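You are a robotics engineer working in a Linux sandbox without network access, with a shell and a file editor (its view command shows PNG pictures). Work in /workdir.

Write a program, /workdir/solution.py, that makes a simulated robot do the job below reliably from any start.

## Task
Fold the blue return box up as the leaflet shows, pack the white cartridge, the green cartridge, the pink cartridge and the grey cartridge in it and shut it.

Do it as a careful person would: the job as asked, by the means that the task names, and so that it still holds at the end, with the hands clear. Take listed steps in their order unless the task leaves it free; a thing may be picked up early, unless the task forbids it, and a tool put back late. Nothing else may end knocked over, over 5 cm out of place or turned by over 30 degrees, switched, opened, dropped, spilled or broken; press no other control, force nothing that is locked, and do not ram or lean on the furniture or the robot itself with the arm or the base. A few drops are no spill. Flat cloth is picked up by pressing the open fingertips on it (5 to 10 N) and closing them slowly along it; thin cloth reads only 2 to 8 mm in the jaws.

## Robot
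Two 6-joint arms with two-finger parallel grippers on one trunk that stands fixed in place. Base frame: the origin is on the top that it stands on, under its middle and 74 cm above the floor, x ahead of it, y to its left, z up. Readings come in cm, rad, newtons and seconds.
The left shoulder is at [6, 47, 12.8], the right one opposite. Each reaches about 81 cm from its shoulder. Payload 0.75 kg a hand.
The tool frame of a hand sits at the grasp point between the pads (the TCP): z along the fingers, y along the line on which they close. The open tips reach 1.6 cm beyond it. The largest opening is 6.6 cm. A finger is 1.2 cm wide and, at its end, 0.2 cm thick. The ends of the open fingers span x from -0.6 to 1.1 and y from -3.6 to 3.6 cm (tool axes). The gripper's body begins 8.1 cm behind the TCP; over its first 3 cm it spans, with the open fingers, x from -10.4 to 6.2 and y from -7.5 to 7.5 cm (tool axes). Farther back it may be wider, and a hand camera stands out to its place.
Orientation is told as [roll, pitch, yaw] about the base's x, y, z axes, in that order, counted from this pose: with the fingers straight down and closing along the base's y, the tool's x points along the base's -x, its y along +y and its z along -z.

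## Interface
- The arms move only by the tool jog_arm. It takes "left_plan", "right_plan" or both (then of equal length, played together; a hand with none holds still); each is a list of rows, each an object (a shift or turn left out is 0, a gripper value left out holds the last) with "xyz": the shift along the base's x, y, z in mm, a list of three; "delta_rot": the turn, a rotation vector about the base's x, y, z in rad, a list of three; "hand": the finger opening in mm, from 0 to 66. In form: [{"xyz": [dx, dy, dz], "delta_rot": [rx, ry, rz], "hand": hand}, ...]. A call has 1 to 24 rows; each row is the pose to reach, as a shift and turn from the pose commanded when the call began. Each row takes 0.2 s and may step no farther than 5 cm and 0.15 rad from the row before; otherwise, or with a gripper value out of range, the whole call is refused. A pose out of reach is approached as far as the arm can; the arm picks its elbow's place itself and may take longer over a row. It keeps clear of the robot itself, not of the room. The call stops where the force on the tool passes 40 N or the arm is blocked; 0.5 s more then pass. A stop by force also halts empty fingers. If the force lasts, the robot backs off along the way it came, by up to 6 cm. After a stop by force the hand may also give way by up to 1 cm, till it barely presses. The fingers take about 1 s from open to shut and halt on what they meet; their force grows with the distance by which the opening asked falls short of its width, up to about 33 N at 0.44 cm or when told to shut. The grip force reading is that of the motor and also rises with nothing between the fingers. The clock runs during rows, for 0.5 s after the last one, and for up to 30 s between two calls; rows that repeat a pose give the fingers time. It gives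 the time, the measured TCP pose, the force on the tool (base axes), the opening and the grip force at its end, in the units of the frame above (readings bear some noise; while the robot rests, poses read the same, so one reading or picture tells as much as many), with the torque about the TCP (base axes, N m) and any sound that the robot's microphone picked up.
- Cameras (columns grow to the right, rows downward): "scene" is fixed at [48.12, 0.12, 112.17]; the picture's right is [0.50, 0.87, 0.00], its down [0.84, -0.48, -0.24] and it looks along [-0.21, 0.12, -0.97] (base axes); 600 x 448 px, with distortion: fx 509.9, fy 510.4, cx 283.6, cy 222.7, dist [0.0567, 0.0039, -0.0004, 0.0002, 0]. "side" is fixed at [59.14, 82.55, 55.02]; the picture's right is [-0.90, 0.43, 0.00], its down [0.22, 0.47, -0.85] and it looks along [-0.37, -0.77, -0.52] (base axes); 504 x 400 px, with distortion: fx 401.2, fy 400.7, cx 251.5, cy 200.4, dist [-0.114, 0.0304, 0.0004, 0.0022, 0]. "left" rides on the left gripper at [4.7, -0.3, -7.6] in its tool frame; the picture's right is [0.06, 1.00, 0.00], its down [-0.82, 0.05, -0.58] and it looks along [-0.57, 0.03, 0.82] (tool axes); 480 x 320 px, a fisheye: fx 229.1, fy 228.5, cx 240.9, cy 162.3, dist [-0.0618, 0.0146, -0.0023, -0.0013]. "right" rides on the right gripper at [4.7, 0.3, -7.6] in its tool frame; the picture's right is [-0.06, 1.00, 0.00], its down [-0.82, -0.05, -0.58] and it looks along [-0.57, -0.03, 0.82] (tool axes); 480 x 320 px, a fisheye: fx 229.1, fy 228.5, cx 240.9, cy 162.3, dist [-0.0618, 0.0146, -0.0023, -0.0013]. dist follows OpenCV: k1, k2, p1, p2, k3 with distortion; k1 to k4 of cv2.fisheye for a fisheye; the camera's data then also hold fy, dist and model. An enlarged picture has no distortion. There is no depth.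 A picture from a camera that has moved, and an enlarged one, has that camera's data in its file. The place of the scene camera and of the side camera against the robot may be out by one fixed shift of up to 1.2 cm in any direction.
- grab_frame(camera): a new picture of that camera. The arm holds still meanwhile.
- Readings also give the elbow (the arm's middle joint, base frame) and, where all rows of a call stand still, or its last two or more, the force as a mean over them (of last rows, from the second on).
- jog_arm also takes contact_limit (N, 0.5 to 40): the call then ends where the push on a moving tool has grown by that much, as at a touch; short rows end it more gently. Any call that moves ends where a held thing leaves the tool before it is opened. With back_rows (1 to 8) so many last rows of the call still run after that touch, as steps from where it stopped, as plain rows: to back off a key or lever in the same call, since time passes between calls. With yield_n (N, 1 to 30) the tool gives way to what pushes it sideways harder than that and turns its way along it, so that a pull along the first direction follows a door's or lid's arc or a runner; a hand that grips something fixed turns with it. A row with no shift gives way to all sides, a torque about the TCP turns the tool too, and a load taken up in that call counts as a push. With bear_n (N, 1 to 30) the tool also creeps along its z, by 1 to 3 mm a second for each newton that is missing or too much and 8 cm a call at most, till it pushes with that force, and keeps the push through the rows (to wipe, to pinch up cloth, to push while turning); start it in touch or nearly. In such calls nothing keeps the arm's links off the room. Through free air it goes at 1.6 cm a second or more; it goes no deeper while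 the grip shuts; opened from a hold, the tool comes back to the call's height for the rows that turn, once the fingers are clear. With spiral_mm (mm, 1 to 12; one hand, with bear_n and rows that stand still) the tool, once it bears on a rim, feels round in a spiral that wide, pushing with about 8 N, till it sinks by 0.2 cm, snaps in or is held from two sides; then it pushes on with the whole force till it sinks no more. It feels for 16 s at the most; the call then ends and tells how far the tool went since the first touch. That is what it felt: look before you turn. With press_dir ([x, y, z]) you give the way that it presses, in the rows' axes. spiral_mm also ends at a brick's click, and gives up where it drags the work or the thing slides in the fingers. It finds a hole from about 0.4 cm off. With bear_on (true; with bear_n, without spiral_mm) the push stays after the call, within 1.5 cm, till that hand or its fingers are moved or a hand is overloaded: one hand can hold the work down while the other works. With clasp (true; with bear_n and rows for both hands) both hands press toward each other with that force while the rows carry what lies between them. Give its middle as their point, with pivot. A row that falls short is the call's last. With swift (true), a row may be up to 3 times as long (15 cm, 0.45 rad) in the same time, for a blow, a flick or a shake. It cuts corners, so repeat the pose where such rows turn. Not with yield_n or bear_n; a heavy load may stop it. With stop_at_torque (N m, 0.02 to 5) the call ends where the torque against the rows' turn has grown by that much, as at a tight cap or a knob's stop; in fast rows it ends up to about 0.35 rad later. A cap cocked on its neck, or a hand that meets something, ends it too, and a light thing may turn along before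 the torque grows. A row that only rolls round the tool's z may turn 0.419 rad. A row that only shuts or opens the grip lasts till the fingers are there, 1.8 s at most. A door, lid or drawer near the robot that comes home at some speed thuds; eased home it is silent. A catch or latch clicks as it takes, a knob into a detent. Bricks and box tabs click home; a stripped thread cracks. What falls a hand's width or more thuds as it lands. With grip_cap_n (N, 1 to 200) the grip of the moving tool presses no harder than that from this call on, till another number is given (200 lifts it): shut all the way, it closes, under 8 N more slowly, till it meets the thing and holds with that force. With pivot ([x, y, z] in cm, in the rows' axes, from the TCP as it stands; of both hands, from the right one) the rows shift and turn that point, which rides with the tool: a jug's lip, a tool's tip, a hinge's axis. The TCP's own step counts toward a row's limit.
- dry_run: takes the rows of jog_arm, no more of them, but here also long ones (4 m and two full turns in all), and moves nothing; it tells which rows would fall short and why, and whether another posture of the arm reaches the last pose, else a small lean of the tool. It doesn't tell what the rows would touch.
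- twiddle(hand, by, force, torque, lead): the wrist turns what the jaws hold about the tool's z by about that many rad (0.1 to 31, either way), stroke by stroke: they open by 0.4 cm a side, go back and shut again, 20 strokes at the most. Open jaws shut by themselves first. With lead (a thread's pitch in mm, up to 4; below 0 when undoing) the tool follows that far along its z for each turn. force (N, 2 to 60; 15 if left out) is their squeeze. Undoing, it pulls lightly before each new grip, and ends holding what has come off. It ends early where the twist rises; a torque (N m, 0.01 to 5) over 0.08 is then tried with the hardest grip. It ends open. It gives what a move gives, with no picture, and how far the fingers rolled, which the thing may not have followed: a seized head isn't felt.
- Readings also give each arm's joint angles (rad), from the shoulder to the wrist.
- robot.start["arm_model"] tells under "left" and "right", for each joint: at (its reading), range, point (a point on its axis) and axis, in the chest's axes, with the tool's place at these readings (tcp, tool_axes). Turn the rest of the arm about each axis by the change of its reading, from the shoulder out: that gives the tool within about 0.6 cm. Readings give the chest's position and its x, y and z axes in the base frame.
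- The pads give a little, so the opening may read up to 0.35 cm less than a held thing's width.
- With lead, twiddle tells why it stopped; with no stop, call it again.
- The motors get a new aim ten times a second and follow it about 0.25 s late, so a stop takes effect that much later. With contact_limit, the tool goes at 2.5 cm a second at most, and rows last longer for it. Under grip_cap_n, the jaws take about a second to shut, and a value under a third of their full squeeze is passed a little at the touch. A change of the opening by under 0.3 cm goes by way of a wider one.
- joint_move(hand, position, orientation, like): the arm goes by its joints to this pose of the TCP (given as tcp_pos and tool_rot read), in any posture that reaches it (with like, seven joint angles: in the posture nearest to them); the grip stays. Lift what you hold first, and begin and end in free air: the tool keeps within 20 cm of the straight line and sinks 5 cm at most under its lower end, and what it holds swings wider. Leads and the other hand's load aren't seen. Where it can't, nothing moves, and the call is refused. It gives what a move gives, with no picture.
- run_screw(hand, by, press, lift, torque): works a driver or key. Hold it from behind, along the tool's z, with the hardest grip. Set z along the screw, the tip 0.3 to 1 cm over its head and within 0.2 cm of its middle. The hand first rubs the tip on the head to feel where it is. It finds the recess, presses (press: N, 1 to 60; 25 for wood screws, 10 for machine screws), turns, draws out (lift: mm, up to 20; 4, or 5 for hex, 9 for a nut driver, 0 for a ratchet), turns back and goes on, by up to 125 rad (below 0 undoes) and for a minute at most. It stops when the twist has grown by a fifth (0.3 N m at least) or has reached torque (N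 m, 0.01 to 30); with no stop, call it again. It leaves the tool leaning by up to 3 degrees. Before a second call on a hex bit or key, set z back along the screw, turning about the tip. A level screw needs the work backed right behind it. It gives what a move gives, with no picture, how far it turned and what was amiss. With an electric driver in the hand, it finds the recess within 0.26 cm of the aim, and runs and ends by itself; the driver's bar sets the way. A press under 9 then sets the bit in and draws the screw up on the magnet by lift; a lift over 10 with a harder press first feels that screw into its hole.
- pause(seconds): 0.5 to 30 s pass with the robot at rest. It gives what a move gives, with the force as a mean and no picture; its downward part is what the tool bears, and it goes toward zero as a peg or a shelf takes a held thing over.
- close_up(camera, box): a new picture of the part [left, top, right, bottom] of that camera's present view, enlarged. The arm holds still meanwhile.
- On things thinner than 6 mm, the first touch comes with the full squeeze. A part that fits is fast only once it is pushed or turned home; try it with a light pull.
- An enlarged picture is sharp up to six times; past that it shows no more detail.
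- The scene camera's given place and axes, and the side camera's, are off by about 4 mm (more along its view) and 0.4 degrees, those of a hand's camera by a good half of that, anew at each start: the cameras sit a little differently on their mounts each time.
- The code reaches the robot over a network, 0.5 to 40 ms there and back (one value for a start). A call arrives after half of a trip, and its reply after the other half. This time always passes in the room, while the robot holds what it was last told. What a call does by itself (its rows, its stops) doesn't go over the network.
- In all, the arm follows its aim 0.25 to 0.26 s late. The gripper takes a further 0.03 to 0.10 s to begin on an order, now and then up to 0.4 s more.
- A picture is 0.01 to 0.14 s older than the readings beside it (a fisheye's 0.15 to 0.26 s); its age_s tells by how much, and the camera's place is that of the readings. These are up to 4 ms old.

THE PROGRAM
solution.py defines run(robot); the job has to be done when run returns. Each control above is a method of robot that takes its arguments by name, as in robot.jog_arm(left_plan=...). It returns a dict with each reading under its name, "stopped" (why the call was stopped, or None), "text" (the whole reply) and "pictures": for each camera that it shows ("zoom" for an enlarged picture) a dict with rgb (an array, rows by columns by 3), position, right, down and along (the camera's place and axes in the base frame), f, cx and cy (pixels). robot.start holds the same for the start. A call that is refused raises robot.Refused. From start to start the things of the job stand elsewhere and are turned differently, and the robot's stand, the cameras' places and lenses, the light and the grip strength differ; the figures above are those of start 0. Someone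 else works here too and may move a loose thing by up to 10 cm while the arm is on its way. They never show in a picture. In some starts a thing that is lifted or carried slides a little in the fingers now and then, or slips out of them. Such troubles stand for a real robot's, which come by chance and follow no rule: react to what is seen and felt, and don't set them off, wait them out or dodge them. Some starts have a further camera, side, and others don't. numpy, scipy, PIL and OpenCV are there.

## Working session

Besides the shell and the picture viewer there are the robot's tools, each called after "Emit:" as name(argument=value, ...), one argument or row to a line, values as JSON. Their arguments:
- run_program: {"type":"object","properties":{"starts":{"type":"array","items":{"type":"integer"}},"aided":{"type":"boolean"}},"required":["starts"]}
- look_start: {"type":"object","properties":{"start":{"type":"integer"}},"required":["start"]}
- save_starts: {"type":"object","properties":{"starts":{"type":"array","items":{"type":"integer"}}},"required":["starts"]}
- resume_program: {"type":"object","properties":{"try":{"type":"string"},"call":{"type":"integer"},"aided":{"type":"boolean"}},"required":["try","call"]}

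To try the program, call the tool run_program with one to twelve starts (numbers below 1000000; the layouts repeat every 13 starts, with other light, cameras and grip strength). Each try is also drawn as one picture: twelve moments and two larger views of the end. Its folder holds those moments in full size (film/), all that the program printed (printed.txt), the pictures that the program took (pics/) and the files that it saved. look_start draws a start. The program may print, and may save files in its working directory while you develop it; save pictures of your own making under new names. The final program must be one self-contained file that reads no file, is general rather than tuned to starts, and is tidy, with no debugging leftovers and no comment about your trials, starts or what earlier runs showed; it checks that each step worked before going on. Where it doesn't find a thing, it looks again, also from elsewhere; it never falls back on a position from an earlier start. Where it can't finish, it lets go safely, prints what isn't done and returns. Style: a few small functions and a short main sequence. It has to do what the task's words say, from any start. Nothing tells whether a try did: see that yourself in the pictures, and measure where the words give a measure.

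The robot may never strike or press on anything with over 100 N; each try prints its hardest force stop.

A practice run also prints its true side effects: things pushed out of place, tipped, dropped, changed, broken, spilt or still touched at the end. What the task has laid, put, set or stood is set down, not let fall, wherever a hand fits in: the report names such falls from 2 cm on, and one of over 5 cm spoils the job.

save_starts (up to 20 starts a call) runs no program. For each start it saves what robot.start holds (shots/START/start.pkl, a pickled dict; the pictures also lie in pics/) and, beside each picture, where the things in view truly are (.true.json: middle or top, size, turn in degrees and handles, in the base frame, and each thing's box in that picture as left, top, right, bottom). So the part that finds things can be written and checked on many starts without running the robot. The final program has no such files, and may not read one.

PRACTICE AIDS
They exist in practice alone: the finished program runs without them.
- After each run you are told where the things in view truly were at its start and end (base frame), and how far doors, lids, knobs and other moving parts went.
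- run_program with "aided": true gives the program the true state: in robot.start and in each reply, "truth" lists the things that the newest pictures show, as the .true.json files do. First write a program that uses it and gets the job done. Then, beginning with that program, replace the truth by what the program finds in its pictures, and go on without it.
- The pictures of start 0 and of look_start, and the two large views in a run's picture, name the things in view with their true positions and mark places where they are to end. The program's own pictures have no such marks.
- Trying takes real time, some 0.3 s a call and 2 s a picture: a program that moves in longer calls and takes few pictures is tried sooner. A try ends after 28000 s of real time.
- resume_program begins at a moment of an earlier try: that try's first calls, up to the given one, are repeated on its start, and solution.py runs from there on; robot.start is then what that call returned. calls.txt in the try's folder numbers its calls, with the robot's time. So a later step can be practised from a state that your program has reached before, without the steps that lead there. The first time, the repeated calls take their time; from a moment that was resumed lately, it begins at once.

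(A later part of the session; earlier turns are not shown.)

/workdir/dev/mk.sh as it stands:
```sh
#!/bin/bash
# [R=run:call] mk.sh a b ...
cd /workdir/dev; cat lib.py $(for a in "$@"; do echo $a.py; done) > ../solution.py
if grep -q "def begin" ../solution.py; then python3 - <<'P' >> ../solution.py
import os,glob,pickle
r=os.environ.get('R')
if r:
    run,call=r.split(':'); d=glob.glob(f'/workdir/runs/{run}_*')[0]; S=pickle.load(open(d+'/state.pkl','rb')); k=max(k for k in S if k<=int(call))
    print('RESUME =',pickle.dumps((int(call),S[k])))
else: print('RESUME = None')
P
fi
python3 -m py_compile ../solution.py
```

```bash
cd /workdir/dev/n; ls; cat mk.sh; wc -l *.py
```

```text
1_arms.py
2_vision.py
3_steps.py
4_main.py
dbg.py
ed.py
lg.sh
mk.sh
sum.sh
t_cal.py
t_car.py
t_car2.py
t_ear.py
t_ear2.py
t_ear3.py
t_ear4.py
t_ear5.py
t_l2.py
t_lid.py
t_lim.py
t_look.py
t_m2.py
t_meas.py
t_shut.py
#!/bin/bash
# mk.sh [clean] | [R=run_startS:call] mk.sh 'statements of rest(bot)'
cd /workdir/dev/n; cat [1-9]_*.py > ../../solution.py
if [ "$1" != clean ]; then
python3 - "$1" <<'P' >> ../../solution.py
import os,glob,pickle,sys,re
src=''.join(open(f).read() for f in sorted(glob.glob('[3-9]_*.py')))
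names=[n for n in re.findall(r'^def (\w+)\(bot',src,re.M) if n not in ("let_go",'approach','pry','park','attempt')]
print('\nSTEPS =',repr(' '.join(names)))
print('PEEK =',repr(os.environ.get('P','')));print('TELL =',repr(os.environ.get('T','')))
r=os.environ.get('R')
if r:
    run,call=r.split(':'); d=glob.glob(f'/workdir/runs/{run}')[0]; S=pickle.load(open(d+'/state.pkl','rb'))
    print('RESUME =',pickle.dumps((int(call),S[int(call)])))
    print('def rest(bot):\n'+''.join('    '+l+'\n' for l in sys.argv[1].split('\n')))
else: print('RESUME = None')
P
cat dbg.py >> ../../solution.py; fi
python3 -m py_compile ../../solution.py
  277 1_arms.py
  352 2_vision.py
  727 3_steps.py
   15 4_main.py
  132 dbg.py
   10 ed.py
   23 t_cal.py
   24 t_car.py
   31 t_car2.py
   12 t_ear.py
   14 t_ear2.py
    9 t_ear3.py
   13 t_ear4.py
    9 t_ear5.py
   11 t_l2.py
   15 t_lid.py
   13 t_lim.py
   32 t_look.py
   20 t_m2.py
   20 t_meas.py
    9 t_shut.py
 1768 total
```

```bash
cd /workdir/dev/n; cat 3_steps.py | sed -n 1,420p
```

```text
# ---------------------------------------------------------------- moves that many steps share

END = {LEFT: 1, RIGHT: -1}  # the end of the box, along u, at which each hand works


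def attempt(step, bot, *args):
    """Does a step, and again from where it left off if it fails."""
    for _ in range(2):
        try:
            return step(bot, *args)
        except Failed as trouble:
            print(f"Trying again: {trouble}.")
    return step(bot, *args)


def approach(bot, side, pose, gap, raised=False, via=9 * Z):
    """Brings a hand to pose(box), in free air, and looks at the box from there; again if it has moved."""
    bot.swing(side, shifted(pose(bot.box), via), raised)
    bot.look()
    for _ in range(3):
        bot.move(side, [shifted(pose(bot.box), via), pose(bot.box)], gap)
        bot.settle(side)
        if bot.look(side) < 1.5:
            return bot.box
        bot.shift(side, via)
    raise Failed("the box does not stay in place")


def let_go(bot, side):
    """Frees a hand from whatever it is at, setting down what it carries, and parks it."""
    arm = bot.arms[side]
    if 2.5 < arm.gap < 3.9 and arm.force > 10:
        for _ in range(2):
            bot.bear(side, 2, 24)
    bot.move(side, [arm.pose])
    bot.grip(side, min(arm.gap + 2.5, OPEN))
    bot.move(side, [shifted(backed(arm.aim, 1), Z), shifted(backed(arm.aim, 7), 3 * Z)])
    bot.park(side)


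def release(bot, side, gap=4.):
    """Lets go of a wall held from above."""
    bot.move(side, [bot.arms[side].pose])
    bot.grip(side, gap)
    bot.shift(side, 7 * Z, 11 * Z + 14 * END[side] * Y + 3 * X)


def hold_front(bot, side, facing=1):
    """Grips the front wall from above, which stands it upright; the gripper's bulky side faces its own end or not."""
    def pose(box, up=0):
        outward = END[side] * box.U
        return backed((box(3 * END[side], -6.65, 4.6), aimed(slope(-outward, 78), facing * outward)), up)
    box = approach(bot, side, lambda box: shifted(pose(box, 5.5), -.6 * box.V), 3.8, via=5 * Z + 8 * END[side] * Y)
    bot.move(side, [shifted(pose(box), -.6 * box.V)], step=1)
    bot.play({side: line(bot.arms[side].aim, pose(box), rows=5)}, {side: np.linspace(3.3, 1, 5)})
    if not .1 < bot.grip(side) < .6:
        release(bot, side)
        raise Failed("the front wall is not in the jaws")
    bot.expect({"front": 90})


def drag(bot, side, goal):
    """Slides the box to a place by the wall that this hand holds."""
    bot.look()
    for _ in range(3):
        box, (p, R) = bot.box, bot.arms[side].pose
        if apart(box, goal) < 1.2:
            return
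        places = np.linspace(box.place, goal.place, 4 + int(np.abs((goal.place - box.place) * [1, 1, .3]).max()))
        path = [(place(*(p - box.origin) @ box.R), place.R @ box.R.T @ R) for place in starmap(Box, places)]
        bot.move(side, path[:1])
        bot.play({side: path}, bear_n=2, press_dir=DOWN)
        bot.box = Box(*goal.place, box.folds)
        bot.look()
    check(apart(bot.box, goal) < 2, "the box does not slide to its place")


def hold_box(bot, side, goal, force, facing=1):
    """Takes the box by its front wall, brings it to a place and keeps it pressed down there."""
    hold_front(bot, side, facing)
    try:
        drag(bot, side, goal)
    except Failed:
        release(bot, side)
        raise
    bot.bear(side, force, bear_on=True)


def pry(bot, side, edge, inward, R):
    """Bends a flat flap up: a fingertip on the table is pushed against its edge and raised."""
    arm = bot.arms[side]
    bot.move(side, [tip_at(edge - .8 * inward + .9 * Z, R, OPEN)])
    bot.bear(side, 2, 9)
    bot.play({side: line(arm.aim, shifted(arm.aim, 1.2 * inward), .3)}, bear_n=2, press_dir=DOWN)
    bot.play({side: [arm.aim] * 6}, {side: np.linspace(5.5, 1.2, 6)})
    bot.shift(side, 1.3 * inward + 2.6 * Z, step=.4)
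    bot.shift(side, -5.5 * inward + 1.2 * Z, gap=4, step=1)


# ---------------------------------------------------------------- getting ready

HOME = Box(27.2, -18.3, 90)  # here the lid rises clear of the mast, and the left flap lies clear of the tray


def find_blank(bot):
    """Looks for the flat box with the scene camera and, failing that, with each hand's."""
    def found(view):
        bot.box = track([view], search(view, Box(25, 0, 0), range(0, 360, 4)))
        return support([view], bot.box) > SEEN
    if found(bot.scene_view()):
        return
    for side in SIDES:
        bot.swing(side, (28 * X + 14 * END[side] * Y + 30 * Z, aimed(-Z, END[side] * Y)))
        view = bot.hand_view(side)
        bot.park(side)
        if found(bot.scene_view()) or found(view):
            return
    raise Failed("the flat box is not in sight")


def on_blank(box, side, z):
    """The pose in which a hand's shut fingers press on its end of the flat blank."""
    if side == LEFT:
        return tip_at(box(15, 0, z), aimed(slope(-Y, 72), X))
    return tip_at(box(-21, 0, z), aimed(slope(Y, 80), -Y + .3 * X))


def at_home(box):
    return np.all(np.abs(box.place - HOME.place) < [2, 2.2, 6]) and box(9.45, 28, 0)[1] < -7.3


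def square_up(bot):
    """Both hands press on the ends of the blank and slide it to where it is folded."""
    for side in (RIGHT, LEFT):
        bot.swing(side, on_blank(bot.box, side, 14))
    bot.look()
    box = bot.box
    for side in SIDES:
        bot.move(side, [on_blank(box, side, 14), on_blank(box, side, 3.5)], 0)
        bot.settle(side)
        bot.move(side, [on_blank(box, side, 1.5)])
        bot.bear(side, 4, 10)
    ahead = HOME.place - box.place
    ahead[2] += np.clip(.4 * ahead[2], -3, 4)  # the card turns a little less than the fingertips do
    way = [Box(*box.place + ahead * [share**.7, share**.7, share]) for share in np.linspace(0, 1, 21)]
    paths = {side: [shifted(bot.arms[side].aim, on_blank(place, side, 0)[0] - on_blank(box, side, 0)[0])
                    for place in way] for side in SIDES}
    bot.play(paths, bear_n=4, press_dir=DOWN)
    bot.play({side: line(bot.arms[side].aim, paths[side][-1], rows=4) for side in SIDES}, bear_n=4, press_dir=DOWN)
    for side in SIDES:
        bot.shift(side, 3 * Z, 13 * Z, gap=OPEN)
    bot.park(LEFT)
    bot.box = HOME
    bot.look()
    check(at_home(bot.box), "the flat box did not slide to its place")


def calibrate_scene(bot):
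    """Finds how far the scene camera's height is out, from the size of the blank."""
    view = bot.scene_view(bot.box.rim()[0], 4)

    def world(values):
        return Box(*values[:3]), [View(view.picture, (view.eye + values[3] * Z, view.axes))]
    values, _ = fit(world, [*bot.box.place, 0], [2, 2, 6, 2], (.8, .4))
    bot.box, bot.scene_rise = Box(*values[:3]), bot.scene_rise + values[3]


def calibrate(bot, side):
    """Finds an arm's errors by looking at the blank in several postures."""
    out, shots = END[side] * Y, []
    for dip, mount, far, high, raised in ((90, X, 7, 12, False), (70, -X, 5, 12, False), (30, -out - Z, 13, 16, False),
                                          (35, X, 17, 9, False), (70, out, 7, 12, False), (50, Z, 12, 12, True)):
        if bot.try_swing(side, tip_at(27 * X - 5 * Y + far * out + high * Z, aimed(slope(-out, dip), mount)), raised):
            shots.append(bot.shot(side))
    check(bot.look() < .5, "the box was moved while the arm measured it")
    errors, count = arm_errors(shots, bot.box)
    check(len(shots) > 3 and count > 500, f"the {side} hand's camera does not see the box")
    bot.arms[side].errors = errors
    bot.arms[side].learn()


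def get_ready(bot):
    """Brings the blank to its place, measures the robot against it, and holds it down with the right hand."""
    find_blank(bot)
    if not at_home(bot.box):
        attempt(square_up, bot)
    calibrate_scene(bot)
    try:
        calibrate(bot, RIGHT)
        box = approach(bot, RIGHT, lambda box: on_blank(box, RIGHT, 4), 0)
        check(apart(box, HOME) < 3.5, "the flat box has been moved")
        bot.move(RIGHT, [on_blank(box, RIGHT, 1)])
        bot.bear(RIGHT, 6, bear_on=True)
        calibrate(bot, LEFT)
    except Failed:
        for side in SIDES:
            let_go(bot, side)
        raise


# ---------------------------------------------------------------- folding the box

WALL = {1: "back", -1: "front"}  # by their side along v


def ear_grip(box, wall, angle, most=90):
    """The left hand's pose on a wall's ear as the wall folds; the ear's bend keeps the gripper off the table."""
    bend = np.radians(min(np.interp(angle, [0, 10, 20, 45, 90, 175], [38, 35, 36, 42, 5, -36]), most))
    skew = np.radians(np.interp(angle, [30, 80], [-14 if wall < 0 else -3, 21]))
    up, inner = slope(wall * box.V, -angle), slope(wall * box.V, -angle - 90)
    ear = np.cos(bend) * box.U + np.sin(bend) * inner
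    return box(10.47, wall * 6.65, .15) + 4.1 * up + 2.8 * ear, aimed(-np.cos(skew) * ear - np.sin(skew) * up, up)


def under_ear(box, wall):
    return aimed(slope(-box.U, 33) - .15 * (wall < 0) * box.V, wall * box.V)


def pry_ear(bot, wall):
    """Bends a wall's flat ear at the left end up from the table."""
    ear = WALL[wall] + " ear", 1
    box = approach(bot, LEFT, lambda box: tip_at(box(18, wall * 9.4, 3), under_ear(box, wall), OPEN), OPEN, True,
                   6 * Z + 6 * Y)
    pry(bot, LEFT, box(16.83, wall * 9.4, 0), -box.U, under_ear(box, wall))
    bot.look(LEFT, unsure=[within(ear, 0, 40, 4)])
    check(bot.box.folds[ear] > 11, "the ear has not come up")


def take_ear(bot, wall):
    """Grips a wall's ear at the left end; returns how far up the wall already stands."""
    angle = bot.box.folds.get(WALL[wall], 0)
    if angle > 15:
        box = approach(bot, LEFT, lambda box: backed(ear_grip(box, wall, angle, 28), 7), OPEN, True)
        bot.move(LEFT, [ear_grip(box, wall, angle, 28)], step=1)
    else:
        attempt(pry_ear, bot, wall)
        box, angle = bot.box, 0
        below, R = backed(ear_grip(box, wall, 0), -TIP)[0] * [1, 1, 0], under_ear(box, wall)
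        bot.move(LEFT, [tip_at(below + far * box.U + high * Z, R, 4) for far, high in ((8, 2), (7, .9))], 4)
        bot.settle(LEFT)
        bot.move(LEFT, [tip_at(below + .6 * box.U + .8 * Z, R, 4)], step=.8)
    bot.play({LEFT: line(bot.arms[LEFT].aim, ear_grip(box, wall, angle), rows=6)}, {LEFT: np.linspace(3.4, 0, 6)})
    bot.grip(LEFT)
    return angle


def fold_wall(bot, wall):
    """Folds the front or back wall by its ear, far enough past upright that it springs back to nearly that."""
    def swing_wall(angles):
        return not bot.play({LEFT: [ear_grip(box, wall, angle) for angle in angles]}) and bot.arms[LEFT].gap > .1
    name, start, box = WALL[wall], take_ear(bot, wall), bot.box
    folded = bot.arms[LEFT].gap > .1 and swing_wall([*np.arange(start, 30, 2.5), *np.arange(max(start, 30), 156, 5)])
    if folded:
        if wall < 0:
            bot.bear(LEFT, 18, 8)
        swing_wall(range(150, 89, -5))
        bot.expect({name: 78, (name + " ear", 1): 0})
    bot.grip(LEFT, 3)
    bot.shift(LEFT, 7 * box.U + 3 * Z, 12 * box.U + 8 * Z)
    bot.look(LEFT, unsure=[within(name, 0, 94), within("lid", -40, 10)])
    check(folded and bot.box.folds[name] > 60, f"the {name} wall does not stand")


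def ears(end, angle):
    return {(name + " ear", end): angle for name in WALL.values()}


def unsure_ears(end):
    return [within(ear, 0, 120, 4) for ear in ears(end, 0)]


def least_ear(box, end):
    return min(map(box.folds.get, ears(end, 0)))


def push_ears(bot, side):
    """Sweeps both ears of an end inward, past square, with the shut fingers."""
    def pose(box, u, v, z):
        return tip_at(box(END[side] * u, v, z), aimed(slope(-END[side] * box.U, 38), Z))
    box = approach(bot, side, lambda box: pose(box, 21, -8, 6), 0, True, 6 * Z + 3 * END[side] * Y)
    way = (19, 10.5, 4), (14.3, 10.3, 3.3), (14, 6, 3.3), (12, 4, 3.5), (9.5, 4, 3.5), (7.5, 5, 3.5), (9, 3.5, 4), (19, 2, 5)
    bot.move(side, [pose(box, u, wall * v, z) for wall in (-1, 1) for u, v, z in way] + [pose(box, 21, 0, 10)], step=1.5)
    bot.expect(ears(END[side], 70))
    bot.look(side, unsure=[within("back", 56, 90), *unsure_ears(END[side])])
    check(least_ear(bot.box, END[side]) > 45, "an ear has not gone in")


def at_end(box, side, u, z, dip, gap):
    """The pose for working on an end wall, by the place of the outer fingertip."""
    outward = END[side] * box.U
    skew = np.interp(dip, [55, 90], [0, .16]) * box.V  # keeps the forearm off the upright lid
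    return tip_at(box(END[side] * u, -.5, z), aimed(slope(-outward, dip) + skew, -box.V), gap, outward - Z)


def tilt_box(bot, degrees):
    """The left hand, which grips the finished end wall, tilts the other end of the box up."""
    box, (p, R) = bot.box, bot.arms[LEFT].pose
    turn, foot = rot(box.V * np.radians(degrees)), box(10.8, 0, 0)
    p = foot + turn @ (box(10.45, (p - foot) @ box.V, p[2]) - foot)
    bot.play({LEFT: line(bot.arms[LEFT].aim, (p, turn @ aimed(-Z, -box.V)), rows=4)})


def flap(end, outer, roll):
    """The folds of an end's flap: of its outer wall, and of the two creases above it together."""
    return {("outer", end): outer, ("top", end): roll / 2, ("inner", end): roll / 2}


def look_at_flap(bot, side, *more):
    """How far up an end's outer wall stands."""
    states = [*product(range(0, 61, 5), range(0, 131, 10)), *more]
    bot.look(side, unsure=[[flap(END[side], *state) for state in states], within("lid", -30, 10)])
    return bot.box.folds["outer", END[side]]


def pry_end(bot):
    """Bends the edge of the flat flap at the left end up from the table."""
    box = approach(bot, LEFT, lambda box: at_end(box, LEFT, 25, 3, 33, OPEN), OPEN)
    pry(bot, LEFT, box(24.05, 0, 0), -box.U, at_end(box, LEFT, 0, 0, 33, 0)[1])
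    bot.look(LEFT, unsure=[within(("inner", 1), 0, 40, 4)])
    check(bot.box.folds["inner", 1] > 8, "the end flap's edge has not come up")


def lift_end(bot, side, dip=40, over=(7, 9)):
    """Lifts an end's flap against the ears and bends its inner wall over, so that it springs back only halfway."""
    box = approach(bot, side, lambda box: at_end(box, side, 27, 4, dip, OPEN), OPEN, via=3 * Z)
    edge = box.rim()[0][RIM_PANEL == list(PANELS).index(("inner", END[side])), 2].max()
    entry = np.clip(edge - 3, .6 if side == LEFT else .8, 3.2)
    bot.move(side, [at_end(box, side, 25.5, entry, dip, OPEN)])
    bot.settle(side)
    if side == RIGHT:
        tilt_box(bot, 4)
    under = 22.2, 3  # a flat flap's edge would stick on the pad, so it is raised before the finger slides under it
    bot.move(side, [at_end(box, side, *point, dip, OPEN) for point in ((23, entry), under)], step=.6)
    if side == RIGHT:
        tilt_box(bot, -1)
    arc = [(10.8 + 8.2 * np.cos(angle), .15 + 8.2 * np.sin(angle), 36) for angle in np.radians([30, 55, 75, 92])]
    for keys in [(*under, dip), (19, 1, dip), *arc, (*over, 36)], [(*over, 36), (12, 9.3, 36), (21, 9, 36), (27, 7, 36)]:
        bot.follow(side, [(*key, OPEN) for key in keys], lambda *key: at_end(box, side, *key))
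    check(look_at_flap(bot, side) > 24, "the end flap does not stay up")


def lie_across_ears(bot):
    """The right hand's open fingers pull the back wall upright by its ear, and hold both walls down by their ears."""
    def pose(box, v, z):
        R = aimed(slope(box.U, 12), Z)
        return box(-11.7, v, z) - R @ [1.2, 0, -.9], R
    box = bot.box
    bot.move(RIGHT, [shifted(pose(box, 2, 9.5), -7 * box.U), pose(box, 3.6, 9.3)], 6)
    bot.settle(RIGHT)
    bot.move(RIGHT, [pose(box, 3.6, 7.9)])
    bot.bear(RIGHT, 2)
    start = bot.arms[RIGHT].aim
    bot.play({RIGHT: line(start, shifted(start, -4.5 * box.V - .9 * Z), .35)}, bear_n=3, press_dir=DOWN)
    bot.bear(RIGHT, 7, bear_on=True)
    bot.look(unsure=[within("back", 60, 94)])
    if bot.box.folds["back"] < 84:
        bot.shift(RIGHT, 3 * Z)
        raise Failed("the back wall is not upright")
    bot.expect({"back": 90})


def crease_ears(bot, side):
    """Presses each ear of an end flat against its wall, so that it springs back to square."""
    end, walls = END[side], list(WALL)[::-1]

    def pose(box, wall, u, v, z=3.3):
        return tip_at(box(end * u, wall * v, z), aimed(slope(box.V, 55 if wall > 0 else 90), -box.V))
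    approach(bot, side, lambda box: pose(box, -1, 15.5, 1.5, 10), 0, via=5 * Z + 3 * end * Y)
    for reach in 5.3, 5.9, 6.4:
        box = bot.box
        for wall in walls:
            bot.move(side, [pose(box, wall, 15.5, 1.5, 12), pose(box, wall, 15.5, 1.5, 8)])
            bot.settle(side)
            way = (15.5, 1.5), (10.5, 2.4), (8.3, 3.3), (7, 4.4), (6.6, reach), (6.7, 3.5), (6.7, 2.5, 9), (6.7, 2.5, 12)
            bot.move(side, [pose(box, wall, *point) for point in way], step=1.2)
        bot.move(side, [pose(box, 1, 20, -2, 14)])
        bot.expect(ears(end, 90))
        bot.look(side, unsure=[*unsure_ears(end), within(("outer", end), 0, 45, 3)])
        walls = [wall for wall in walls if bot.box.folds[WALL[wall] + " ear", end] < 85]
        if not walls:
            return
    check(least_ear(bot.box, end) > 78, "an ear does not stay in")


def roll_end(bot, side):
    """Stands an end's outer wall up, rolls its inner wall over the ears, and drives its tabs into the base."""
    end, arm = END[side], bot.arms[side]
    if bot.box.folds["outer", end] < 40:
        attempt(lift_end, bot, side)
    low = np.clip(6.3 * np.sin(np.radians(bot.box.folds["outer", end])) - 1, 1.4, 3.4)
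    keys = [(26, low, 40, 5.5), (20, low, 38, 5.5), (16.3, low, 36, 5.5), (14, 3.7, 35, 5.5), (11.5, 3.7, 35, 5.5),
            (11.4, 3.7, 55, 4.6), (11.9, 4.5, 75, 4.2), (12, 4.3, 85, 3.9), (11.9, 3.6, 90, 4), (12, 3.4, 97, 3.8),
            (12.4, 2.9, 103, 3.5), (12.15, 2.6, 103, 2.5)]
    box = approach(bot, side, lambda box: at_end(box, side, *keys[0]), 5.5, via=6 * Z)
    if not any(bot.follow(side, pair, lambda *key: at_end(box, side, *key)) or np.linalg.norm(arm.lag) > 1.6
               for pair in zip(keys, keys[1:])):
        bot.grip(side)
        bot.grip(side, 0, 12)  # leaning, the jaws press the wall's foot to the ears and leave its top free to sink
        bot.bear(side, 18, 10)
    bot.move(side, [arm.pose])
    bot.grip(side, min(arm.gap + 3, OPEN))
    bot.move(side, [at_end(box, side, 13.2, 10, 90, 4.5)])
    bot.move(side, [at_end(box, side, 20, 13, 50, OPEN), at_end(box, side, 25, 7, 36, OPEN)], OPEN)
    check(look_at_flap(bot, side, (90, 180)) > 80 or bot.clicked, "the end wall springs open")
    press_end(bot, side, -1, 14)
    bot.move(side, [on_end(bot.box, side, 10, -1, 9), on_end(bot.box, side, 15, -1, 12)], step=1.5)
    if not bot.clicked:
        bot.move(side, [at_end(box, side, 20, 13, 50, OPEN), at_end(box, side, 25, 7, 36, OPEN)], OPEN)
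        look_at_flap(bot, side, (90, 180))
        raise Failed("the end wall's tabs have not clicked home")
    bot.expect(flap(end, 90, 180) | ears(end, 90))


def on_end(box, side, u, v, z):
    return tip_at(box(END[side] * u, v, z), aimed(slope(-END[side] * box.U, 35), -box.V))


def press_end(bot, side, v, force, **options):
```

```bash
cd /workdir/dev/n; cat 3_steps.py | sed -n 420,730p; cat 4_main.py
```

```text
def press_end(bot, side, v, force, **options):
    """Lays the shut fingers on top of an end wall and presses, which also drives its tabs into the base."""
    bot.move(side, [on_end(bot.box, side, 14, v, 8.5)], 0)
    bot.settle(side)
    bot.move(side, [on_end(bot.box, side, 9.8, v, 7.8)], step=1)
    bot.bear(side, force, 10, **options)


def hold_end(bot):
    """The left hand, which is over the finished end wall, grips it."""
    bot.look(LEFT)
    pose = bot.box(10.45, -.5, 4.4), aimed(-Z, -bot.box.V)
    bot.move(LEFT, [backed(pose, 6)], 3)
    bot.settle(LEFT)
    bot.move(LEFT, [pose], step=1)
    if not .5 < bot.grip(LEFT) < 1.4:
        release(bot, LEFT)
        raise Failed("the end wall is not in the jaws")


def fold_walls(bot):
    for wall in WALL:
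        attempt(fold_wall, bot, wall)
    bot.shift(RIGHT, 12 * Z)


def fold_left_end(bot):
    attempt(hold_box, bot, RIGHT, bot.box, 8)
    attempt(push_ears, bot, LEFT)
    attempt(pry_end, bot)
    attempt(lift_end, bot, LEFT, 34, (10, 8.5))
    bot.shift(LEFT, 8 * Z)
    bot.park(LEFT)
    drag(bot, RIGHT, Box(28, -4, 90))
    release(bot, RIGHT)
    bot.expect({"front": 81})
    attempt(hold_box, bot, LEFT, Box(28, -4, 90), 10)
    attempt(push_ears, bot, RIGHT)
    attempt(lie_across_ears, bot)
    release(bot, LEFT)
    crease_ears(bot, LEFT)
    bot.clicked = False
    attempt(roll_end, bot, LEFT)


def fold_right_end(bot):
    attempt(hold_end, bot)
    bot.shift(RIGHT, 4 * Z, 8 * Z - 8 * Y)
    drag(bot, LEFT, Box(27, 4, 90))
    tilt_box(bot, -1)
    crease_ears(bot, RIGHT)
    bot.clicked = False
    attempt(roll_end, bot, RIGHT)
    bot.shift(RIGHT, 3 * Z - 20 * Y)
    bot.park(RIGHT)


# ---------------------------------------------------------------- packing

CARTRIDGES = 4
SLOTS = [(-4.7, 3.2), (1.7, 3.2), (-1.7, -2.2), (4.7, -2.2)] + [(u, v) for v in (3.2, .5, -2.2) for u in range(-5, 6)]


def leaning(point, along):
    """The pose for a cartridge that lies along a direction; the gripper leans toward that end."""
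    return point + .6 * along, aimed(slope(-along, 73), along)


def survey(bot):
    """The cartridges in the box and those outside it; the left hand's camera looks for any that are missing."""
    bot.park(LEFT)
    bot.look()
    box, found = bot.box, []

    def add(view, middle):
        seen = sorted(found + find_cartridges(view, middle, 16), key=lambda one: -one.score)
        found[:] = [one for k, one in enumerate(seen)
                    if all(np.linalg.norm(one.top - other.top) > 2.6 for other in seen[:k])][:CARTRIDGES]
    for middle in (30, 38), (28, 8), (8, 28), (28, -22):
        if len(found) < CARTRIDGES:
            add(bot.scene_view(level_grid(middle, 16, 3.9, 2).reshape(-1, 3), 4), middle)
    for x, y, toward in (*box(0, -1, 0)[:2], -box.V), (32, 26, X), (32, 42, X), (14, 26, -Y):
        if len(found) < CARTRIDGES:
            bot.swing(LEFT, leaning(np.array([x, y, 14]), toward))
            add(bot.hand_view(LEFT), (x, y))
    check(len(found) == CARTRIDGES, "a cartridge is not in sight")
    inside = [np.all(np.abs((one.top - box.origin) @ box.R)[:2] < [9, 5.5]) for one in found]
    return [list(compress(found, np.equal(inside, where))) for where in (True, False)]


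def next_in_turn(loose):
    """White, green, pink, grey: of those that are left, the first."""
    green_to_pink = sorted(loose, key=lambda one: (one.colour[0] - one.colour[1]) / one.colour.sum())
    if len(loose) == CARTRIDGES:
        return max(green_to_pink[1:-1], key=lambda one: one.colour.sum())
    return green_to_pink[0 if len(loose) == 3 else -1]


def pick(bot, cartridge):
    """Grips a cartridge across its middle, after a look from close by, and lifts it."""
    def pose(cartridge, up):
        away = np.sign(cartridge.along @ (unit(cartridge.top - SHOULDER[LEFT]) + .3 * X))
        return shifted(leaning(cartridge.top, away * cartridge.along), (up - .1) * Z)
    bot.swing(LEFT, pose(cartridge, 12))
    for _ in range(3):
        bot.move(LEFT, [pose(cartridge, 9), pose(cartridge, 4.5)], 5.4)
        bot.settle(LEFT)
        near = find_cartridges(bot.hand_view(LEFT), cartridge.top, 4)
        check(near, "the cartridge is no longer where it was")
        before, cartridge = cartridge, min(near, key=lambda one: np.linalg.norm(one.top - cartridge.top))
        if np.linalg.norm(cartridge.top - before.top) < 1:
            break
    bot.move(LEFT, [pose(cartridge, 2.5), pose(cartridge, 0)], step=1)
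    held = 3 < bot.grip(LEFT) < 3.8
    if not held:
        bot.grip(LEFT, 5.4)
    bot.shift(LEFT, 3 * Z, 9.5 * Z)
    check(held, "the cartridge is not in the jaws")


def put_in(bot, packed):
    """Sets the held cartridge down on a free spot of the box's floor."""
    def room(slot):
        ends = bot.box(*slot, CARTRIDGE_TOP) + np.outer([-1, 0, 1], bot.box.V)
        return min([4.2] + [np.linalg.norm(ends - one.top - k * one.along, axis=1).min()
                            for one in packed for k in (-1, 0, 1)])

    def pose(up):
        return leaning(bot.box(*slot, 2.3 + up), -bot.box.V)
    slot = max(SLOTS, key=room)
    bot.move(LEFT, [shifted(pose(9.5), -6 * bot.box.V), pose(9)], step=2)
    bot.look(LEFT)
    bot.move(LEFT, [pose(9), pose(3.5)], step=2)
    bot.settle(LEFT)
    if bot.arms[LEFT].gap > 2.5:
        bot.move(LEFT, [pose(.8 if room(slot) > 3.5 else 2.6)], step=1)
        bot.bear(LEFT, 2, 6)
    bot.grip(LEFT, 4.4)
    bot.shift(LEFT, 4 * Z, 10 * Z - 2 * bot.box.V, 13 * Z - 12 * bot.box.V, step=2)


def pack(bot):
    """Packs the cartridges in the order of their names."""
    drag(bot, LEFT, Box(27, -1, 145))
    release(bot, LEFT, 3)
    for _ in range(3 * CARTRIDGES):
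        packed, loose = attempt(survey, bot)
        if not loose:
            return
        try:
            pick(bot, next_in_turn(loose))
            put_in(bot, packed)
        except Failed as trouble:
            print(f"Trying again: {trouble}.")
    raise Failed("a cartridge is still outside the box")


# ---------------------------------------------------------------- shutting the box

def lid_axes(box, angle):
    """The lid's hinge, and the directions up the lid and out of its inner face when it leans forward by an angle."""
    hinge = box(0, 6.65, .15) + 6.38 * slope(box.V, -box.folds["back"])
    return hinge, slope(-box.V, angle - 90), slope(-box.V, angle)


def at_wing(box, side, angle, u, up, out, turn, gap):
    """The pose with the lid's side between the jaws, by the place of the fingertip in front of the lid."""
    hinge, S, N = lid_axes(box, angle)
    outward, turn = END[side] * box.U, np.radians(turn)
    R = aimed(-np.cos(turn) * outward - np.sin(turn) * N - .27 * S, S)
    return tip_at(hinge + u * outward + up * S + out * N, R, gap, N)


def at_tuck(box, fold, radius=4.7):
    """The pose in which the right hand's shut fingers push the tuck flap to a fold."""
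    hinge, S, N = lid_axes(box, lean(box))
    crease, c, s = hinge + 6 * box.U + 13 * S, np.cos(np.radians(fold)), np.sin(np.radians(fold))
    point = crease + radius * (c * S + s * N) + .5 * (s * S - c * N)
    return tip_at(point, aimed(.45 * box.U + .45 * box.V - .77 * Z, -box.V))


def lean(box):
    return box.folds["back"] + box.folds["lid"] - 90


def pinch_wing(bot, side):
    """Sweeps a wing round with one finger while the other backs the lid, and pinches it flat on the lid."""
    keys = [(17.5, 6.2, -2.8, 0, 6), (12.9, 6.2, -2.8, 0, 6), (12.9, 6.2, -1, 0, 6), (12.8, 6.2, 2.3, 12, 6),
            (12.4, 6.2, 3.7, 30, 6), (11.3, 6.4, 4.4, 45, 6), (9.9, 7.2, 4.5, 32, 6), (8.2, 8.6, 3.7, 10, 6),
            (7.3, 9.8, 3, 0, 4.8), (7.3, 10.1, .9, 0, 1.7)]
    bot.look(unsure=[[{"back": 90, "lid": lid} for lid in range(-30, 61, 2)]])
    box = approach(bot, side, lambda box: at_wing(box, side, lean(box), *keys[0]), 6, True, 2 * Z + 2 * END[side] * Y)
    bot.follow(side, keys, lambda *key: at_wing(box, side, lean(box), *key))
    bot.settle(side)
    if not .45 < bot.grip(side) < .9:
        leave_wing(bot, side)
        raise Failed("the wing is not pinched against the lid")
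    bot.expect({("wing", END[side]): 170})


def leave_wing(bot, side):
    """Lets go of the lid and its wing, and measures how far the wing springs back."""
    box, wing = bot.box, ("wing", END[side])
    keys = [(7.3, 10, .6, 0, 1.1), (7.3, 10, 3, 0, 4.8), (13, 9, 3, 0, 4.8), (19, 9, 3, 0, 4.8)]
    bot.follow(side, keys, lambda *key: at_wing(box, side, lean(box), *key))
    bot.look(side, unsure=[within(wing, 0, 120, 4)])
    return bot.box.folds[wing]


def fold_wing(bot, side):
    pinch_wing(bot, side)
    check(leave_wing(bot, side) > 86, "the wing springs back too far")


def turn_lid(bot, angle, with_tuck=False):
    """The left hand turns the lid by its pinched wing; the right may go along on the tuck flap, above the front wall."""
    box, (left, right) = bot.box, bot.arms.values()
    hinge, tip = lid_axes(box, 0)[0], backed(right.pose, -TIP)[0]
    steps = np.linspace(0, angle - lean(box), 2 + int(abs(angle - lean(box)) / 2))[1:]
    turns = rot(np.outer(np.radians(steps), box.U))
    paths = {LEFT: [(hinge + turn @ (left.aim[0] - hinge), turn @ left.aim[1]) for turn in turns]}
    if with_tuck:
        paths[RIGHT] = [shifted(right.aim, np.maximum(hinge + turn @ (tip - hinge), [-99, -99, 7.9]) - tip) for turn in turns]
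    bot.play(paths)
    bot.expect({"lid": angle + 90 - box.folds["back"]})


def look_at_tuck(bot, less, more):
    """The tuck flap's fold, which is at most so much less or more than it was."""
    lid, tuck = lean(bot.box), bot.box.folds.get("tuck", 0)
    states = product(np.arange(lid - 16, lid + 17, 4), np.arange(max(tuck - less, -10), min(tuck + more, 130) + 1, 8))
    bot.look(LEFT, RIGHT, unsure=[[{"back": 90, "lid": lid, "tuck": tuck} for lid, tuck in states]])
    return bot.box.folds["tuck"]


def push_tuck(bot):
    """Pushes the tuck flap on in steps, looking after each, because lid and arms give way."""
    for _ in range(9):
        fold = look_at_tuck(bot, 16, 48)
        if fold > 109:
            return
        path = [at_tuck(bot.box, angle) for angle in np.linspace(fold, min(fold + 32, 121), 9)[1:]]
        bot.play({RIGHT: [shifted(pose, -bot.arms[RIGHT].lag) for pose in path]})
    raise Failed("the tuck flap does not fold")


def tuck_in(bot):
    """The left hand lowers the lid while the right folds the tuck flap in behind the front wall."""
    turn_lid(bot, 36)
    bot.settle(LEFT)
    bot.swing(RIGHT, shifted(at_tuck(bot.box, -35), 5 * Z - 10 * bot.box.U))
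    fold, box = look_at_tuck(bot, 70, 8), bot.box
    bot.move(RIGHT, [at_tuck(box, fold - 40, 8), at_tuck(box, fold - 35)], 0)
    bot.settle(RIGHT)
    bot.play({RIGHT: [at_tuck(box, fold + more) for more in range(-30, 26, 5)]})
    try:
        for angle in 54, 73:
            push_tuck(bot)
            turn_lid(bot, angle, with_tuck=True)
    finally:
        bot.shift(RIGHT, 2 * Z - 2.5 * box.V, 7 * Z - 4 * box.V - 6 * box.U, 9 * Z - 20 * box.U, step=1.5)
    turn_lid(bot, 76)
    check(look_at_tuck(bot, 70, 0) > 88 and lean(bot.box) > 69, "the tuck flap has not gone in")


def leave_lid(bot):
    """The right hand holds the box down by its end wall while the left draws its fingers out from under the lid."""
    box = approach(bot, RIGHT, lambda box: on_end(box, RIGHT, 14, -3.5, 8.5), 0, via=4 * Z - 3 * Y)
    press_end(bot, RIGHT, -3.5, 7, bear_on=True)
    keys = [(7.3, 10, .45, 0, .7), (7.6, 10, 1.1, -10, 1.4), (8, 10, 1.7, -20, 2), (10.5, 10, 1.7, -20, 2),
            (15, 10, 1.2, -20, 2)]
    bot.follow(LEFT, keys, lambda *key: at_wing(box, LEFT, 75, *key))
    bot.shift(LEFT, 5 * box.U + 5 * Z)
    bot.move(RIGHT, [on_end(box, RIGHT, u, -3.5, z) for u, z in ((10, 8), (14, 9), (18, 13))], step=1)
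    bot.expect({("wing", 1): 92})
    bot.look(LEFT, RIGHT, unsure=[within("lid", 20, 94)])
    check(bot.box.folds["lid"] > 64, "the tuck flap has not gone in")


def press_lid(bot):
    """Presses the lid down on the walls, and looks along it for blue where a lid that had sprung up would be."""
    def pose(box, z):
        return tip_at(box(0, -4, z), aimed(slope(box.U, 55), -box.V))
    box = approach(bot, RIGHT, lambda box: pose(box, 13), 0, via=3 * Z)
    bot.move(RIGHT, [pose(box, 10)], step=1)
    bot.bear(RIGHT, 8, 24)
    bot.move(RIGHT, [pose(box, 13), on_end(box, RIGHT, 15, -3.5, 13), on_end(box, RIGHT, 19, -3.5, 6)], OPEN)
    bot.expect({"back": 90, "lid": 90, "tuck": 90})
    bot.look()
    above = np.array([[bot.box(u, -5.5, 7.9) for u in range(2, 9)]])
    check(np.median(blueness(bot.hand_view(RIGHT).colours(above))) < .2, "the lid does not stay down")


def fold_wings(bot):
    """Folds the right wing, and leaves the left hand with the left one pinched against the lid."""
    attempt(hold_box, bot, LEFT, Box(29, 3, 90), 14, -1)
    attempt(fold_wing, bot, RIGHT)
    bot.shift(RIGHT, 6 * Z - 4 * Y)
    release(bot, LEFT)
    attempt(hold_box, bot, RIGHT, Box(28, -4, 90), 14)
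    attempt(pinch_wing, bot, LEFT)
    release(bot, RIGHT)


def shut(bot):
    attempt(tuck_in, bot)
    leave_lid(bot)
    attempt(press_lid, bot)


def run(robot):
    bot = Worker(robot)
    steps = {"laying the blank out": partial(attempt, get_ready), "the front and back walls": fold_walls,
             "the left end wall": fold_left_end, "the right end wall": fold_right_end, "packing": pack,
             "the lid's wings": fold_wings, "shutting the lid": shut}
    try:
        for name in list(steps):
            steps[name](bot)
            del steps[name]
    except (Failed, robot.Refused) as trouble:
        print(f"Stopped: {trouble}. Not done: {', '.join(steps)}.")
    for side in SIDES:
        let_go(bot, side)
```

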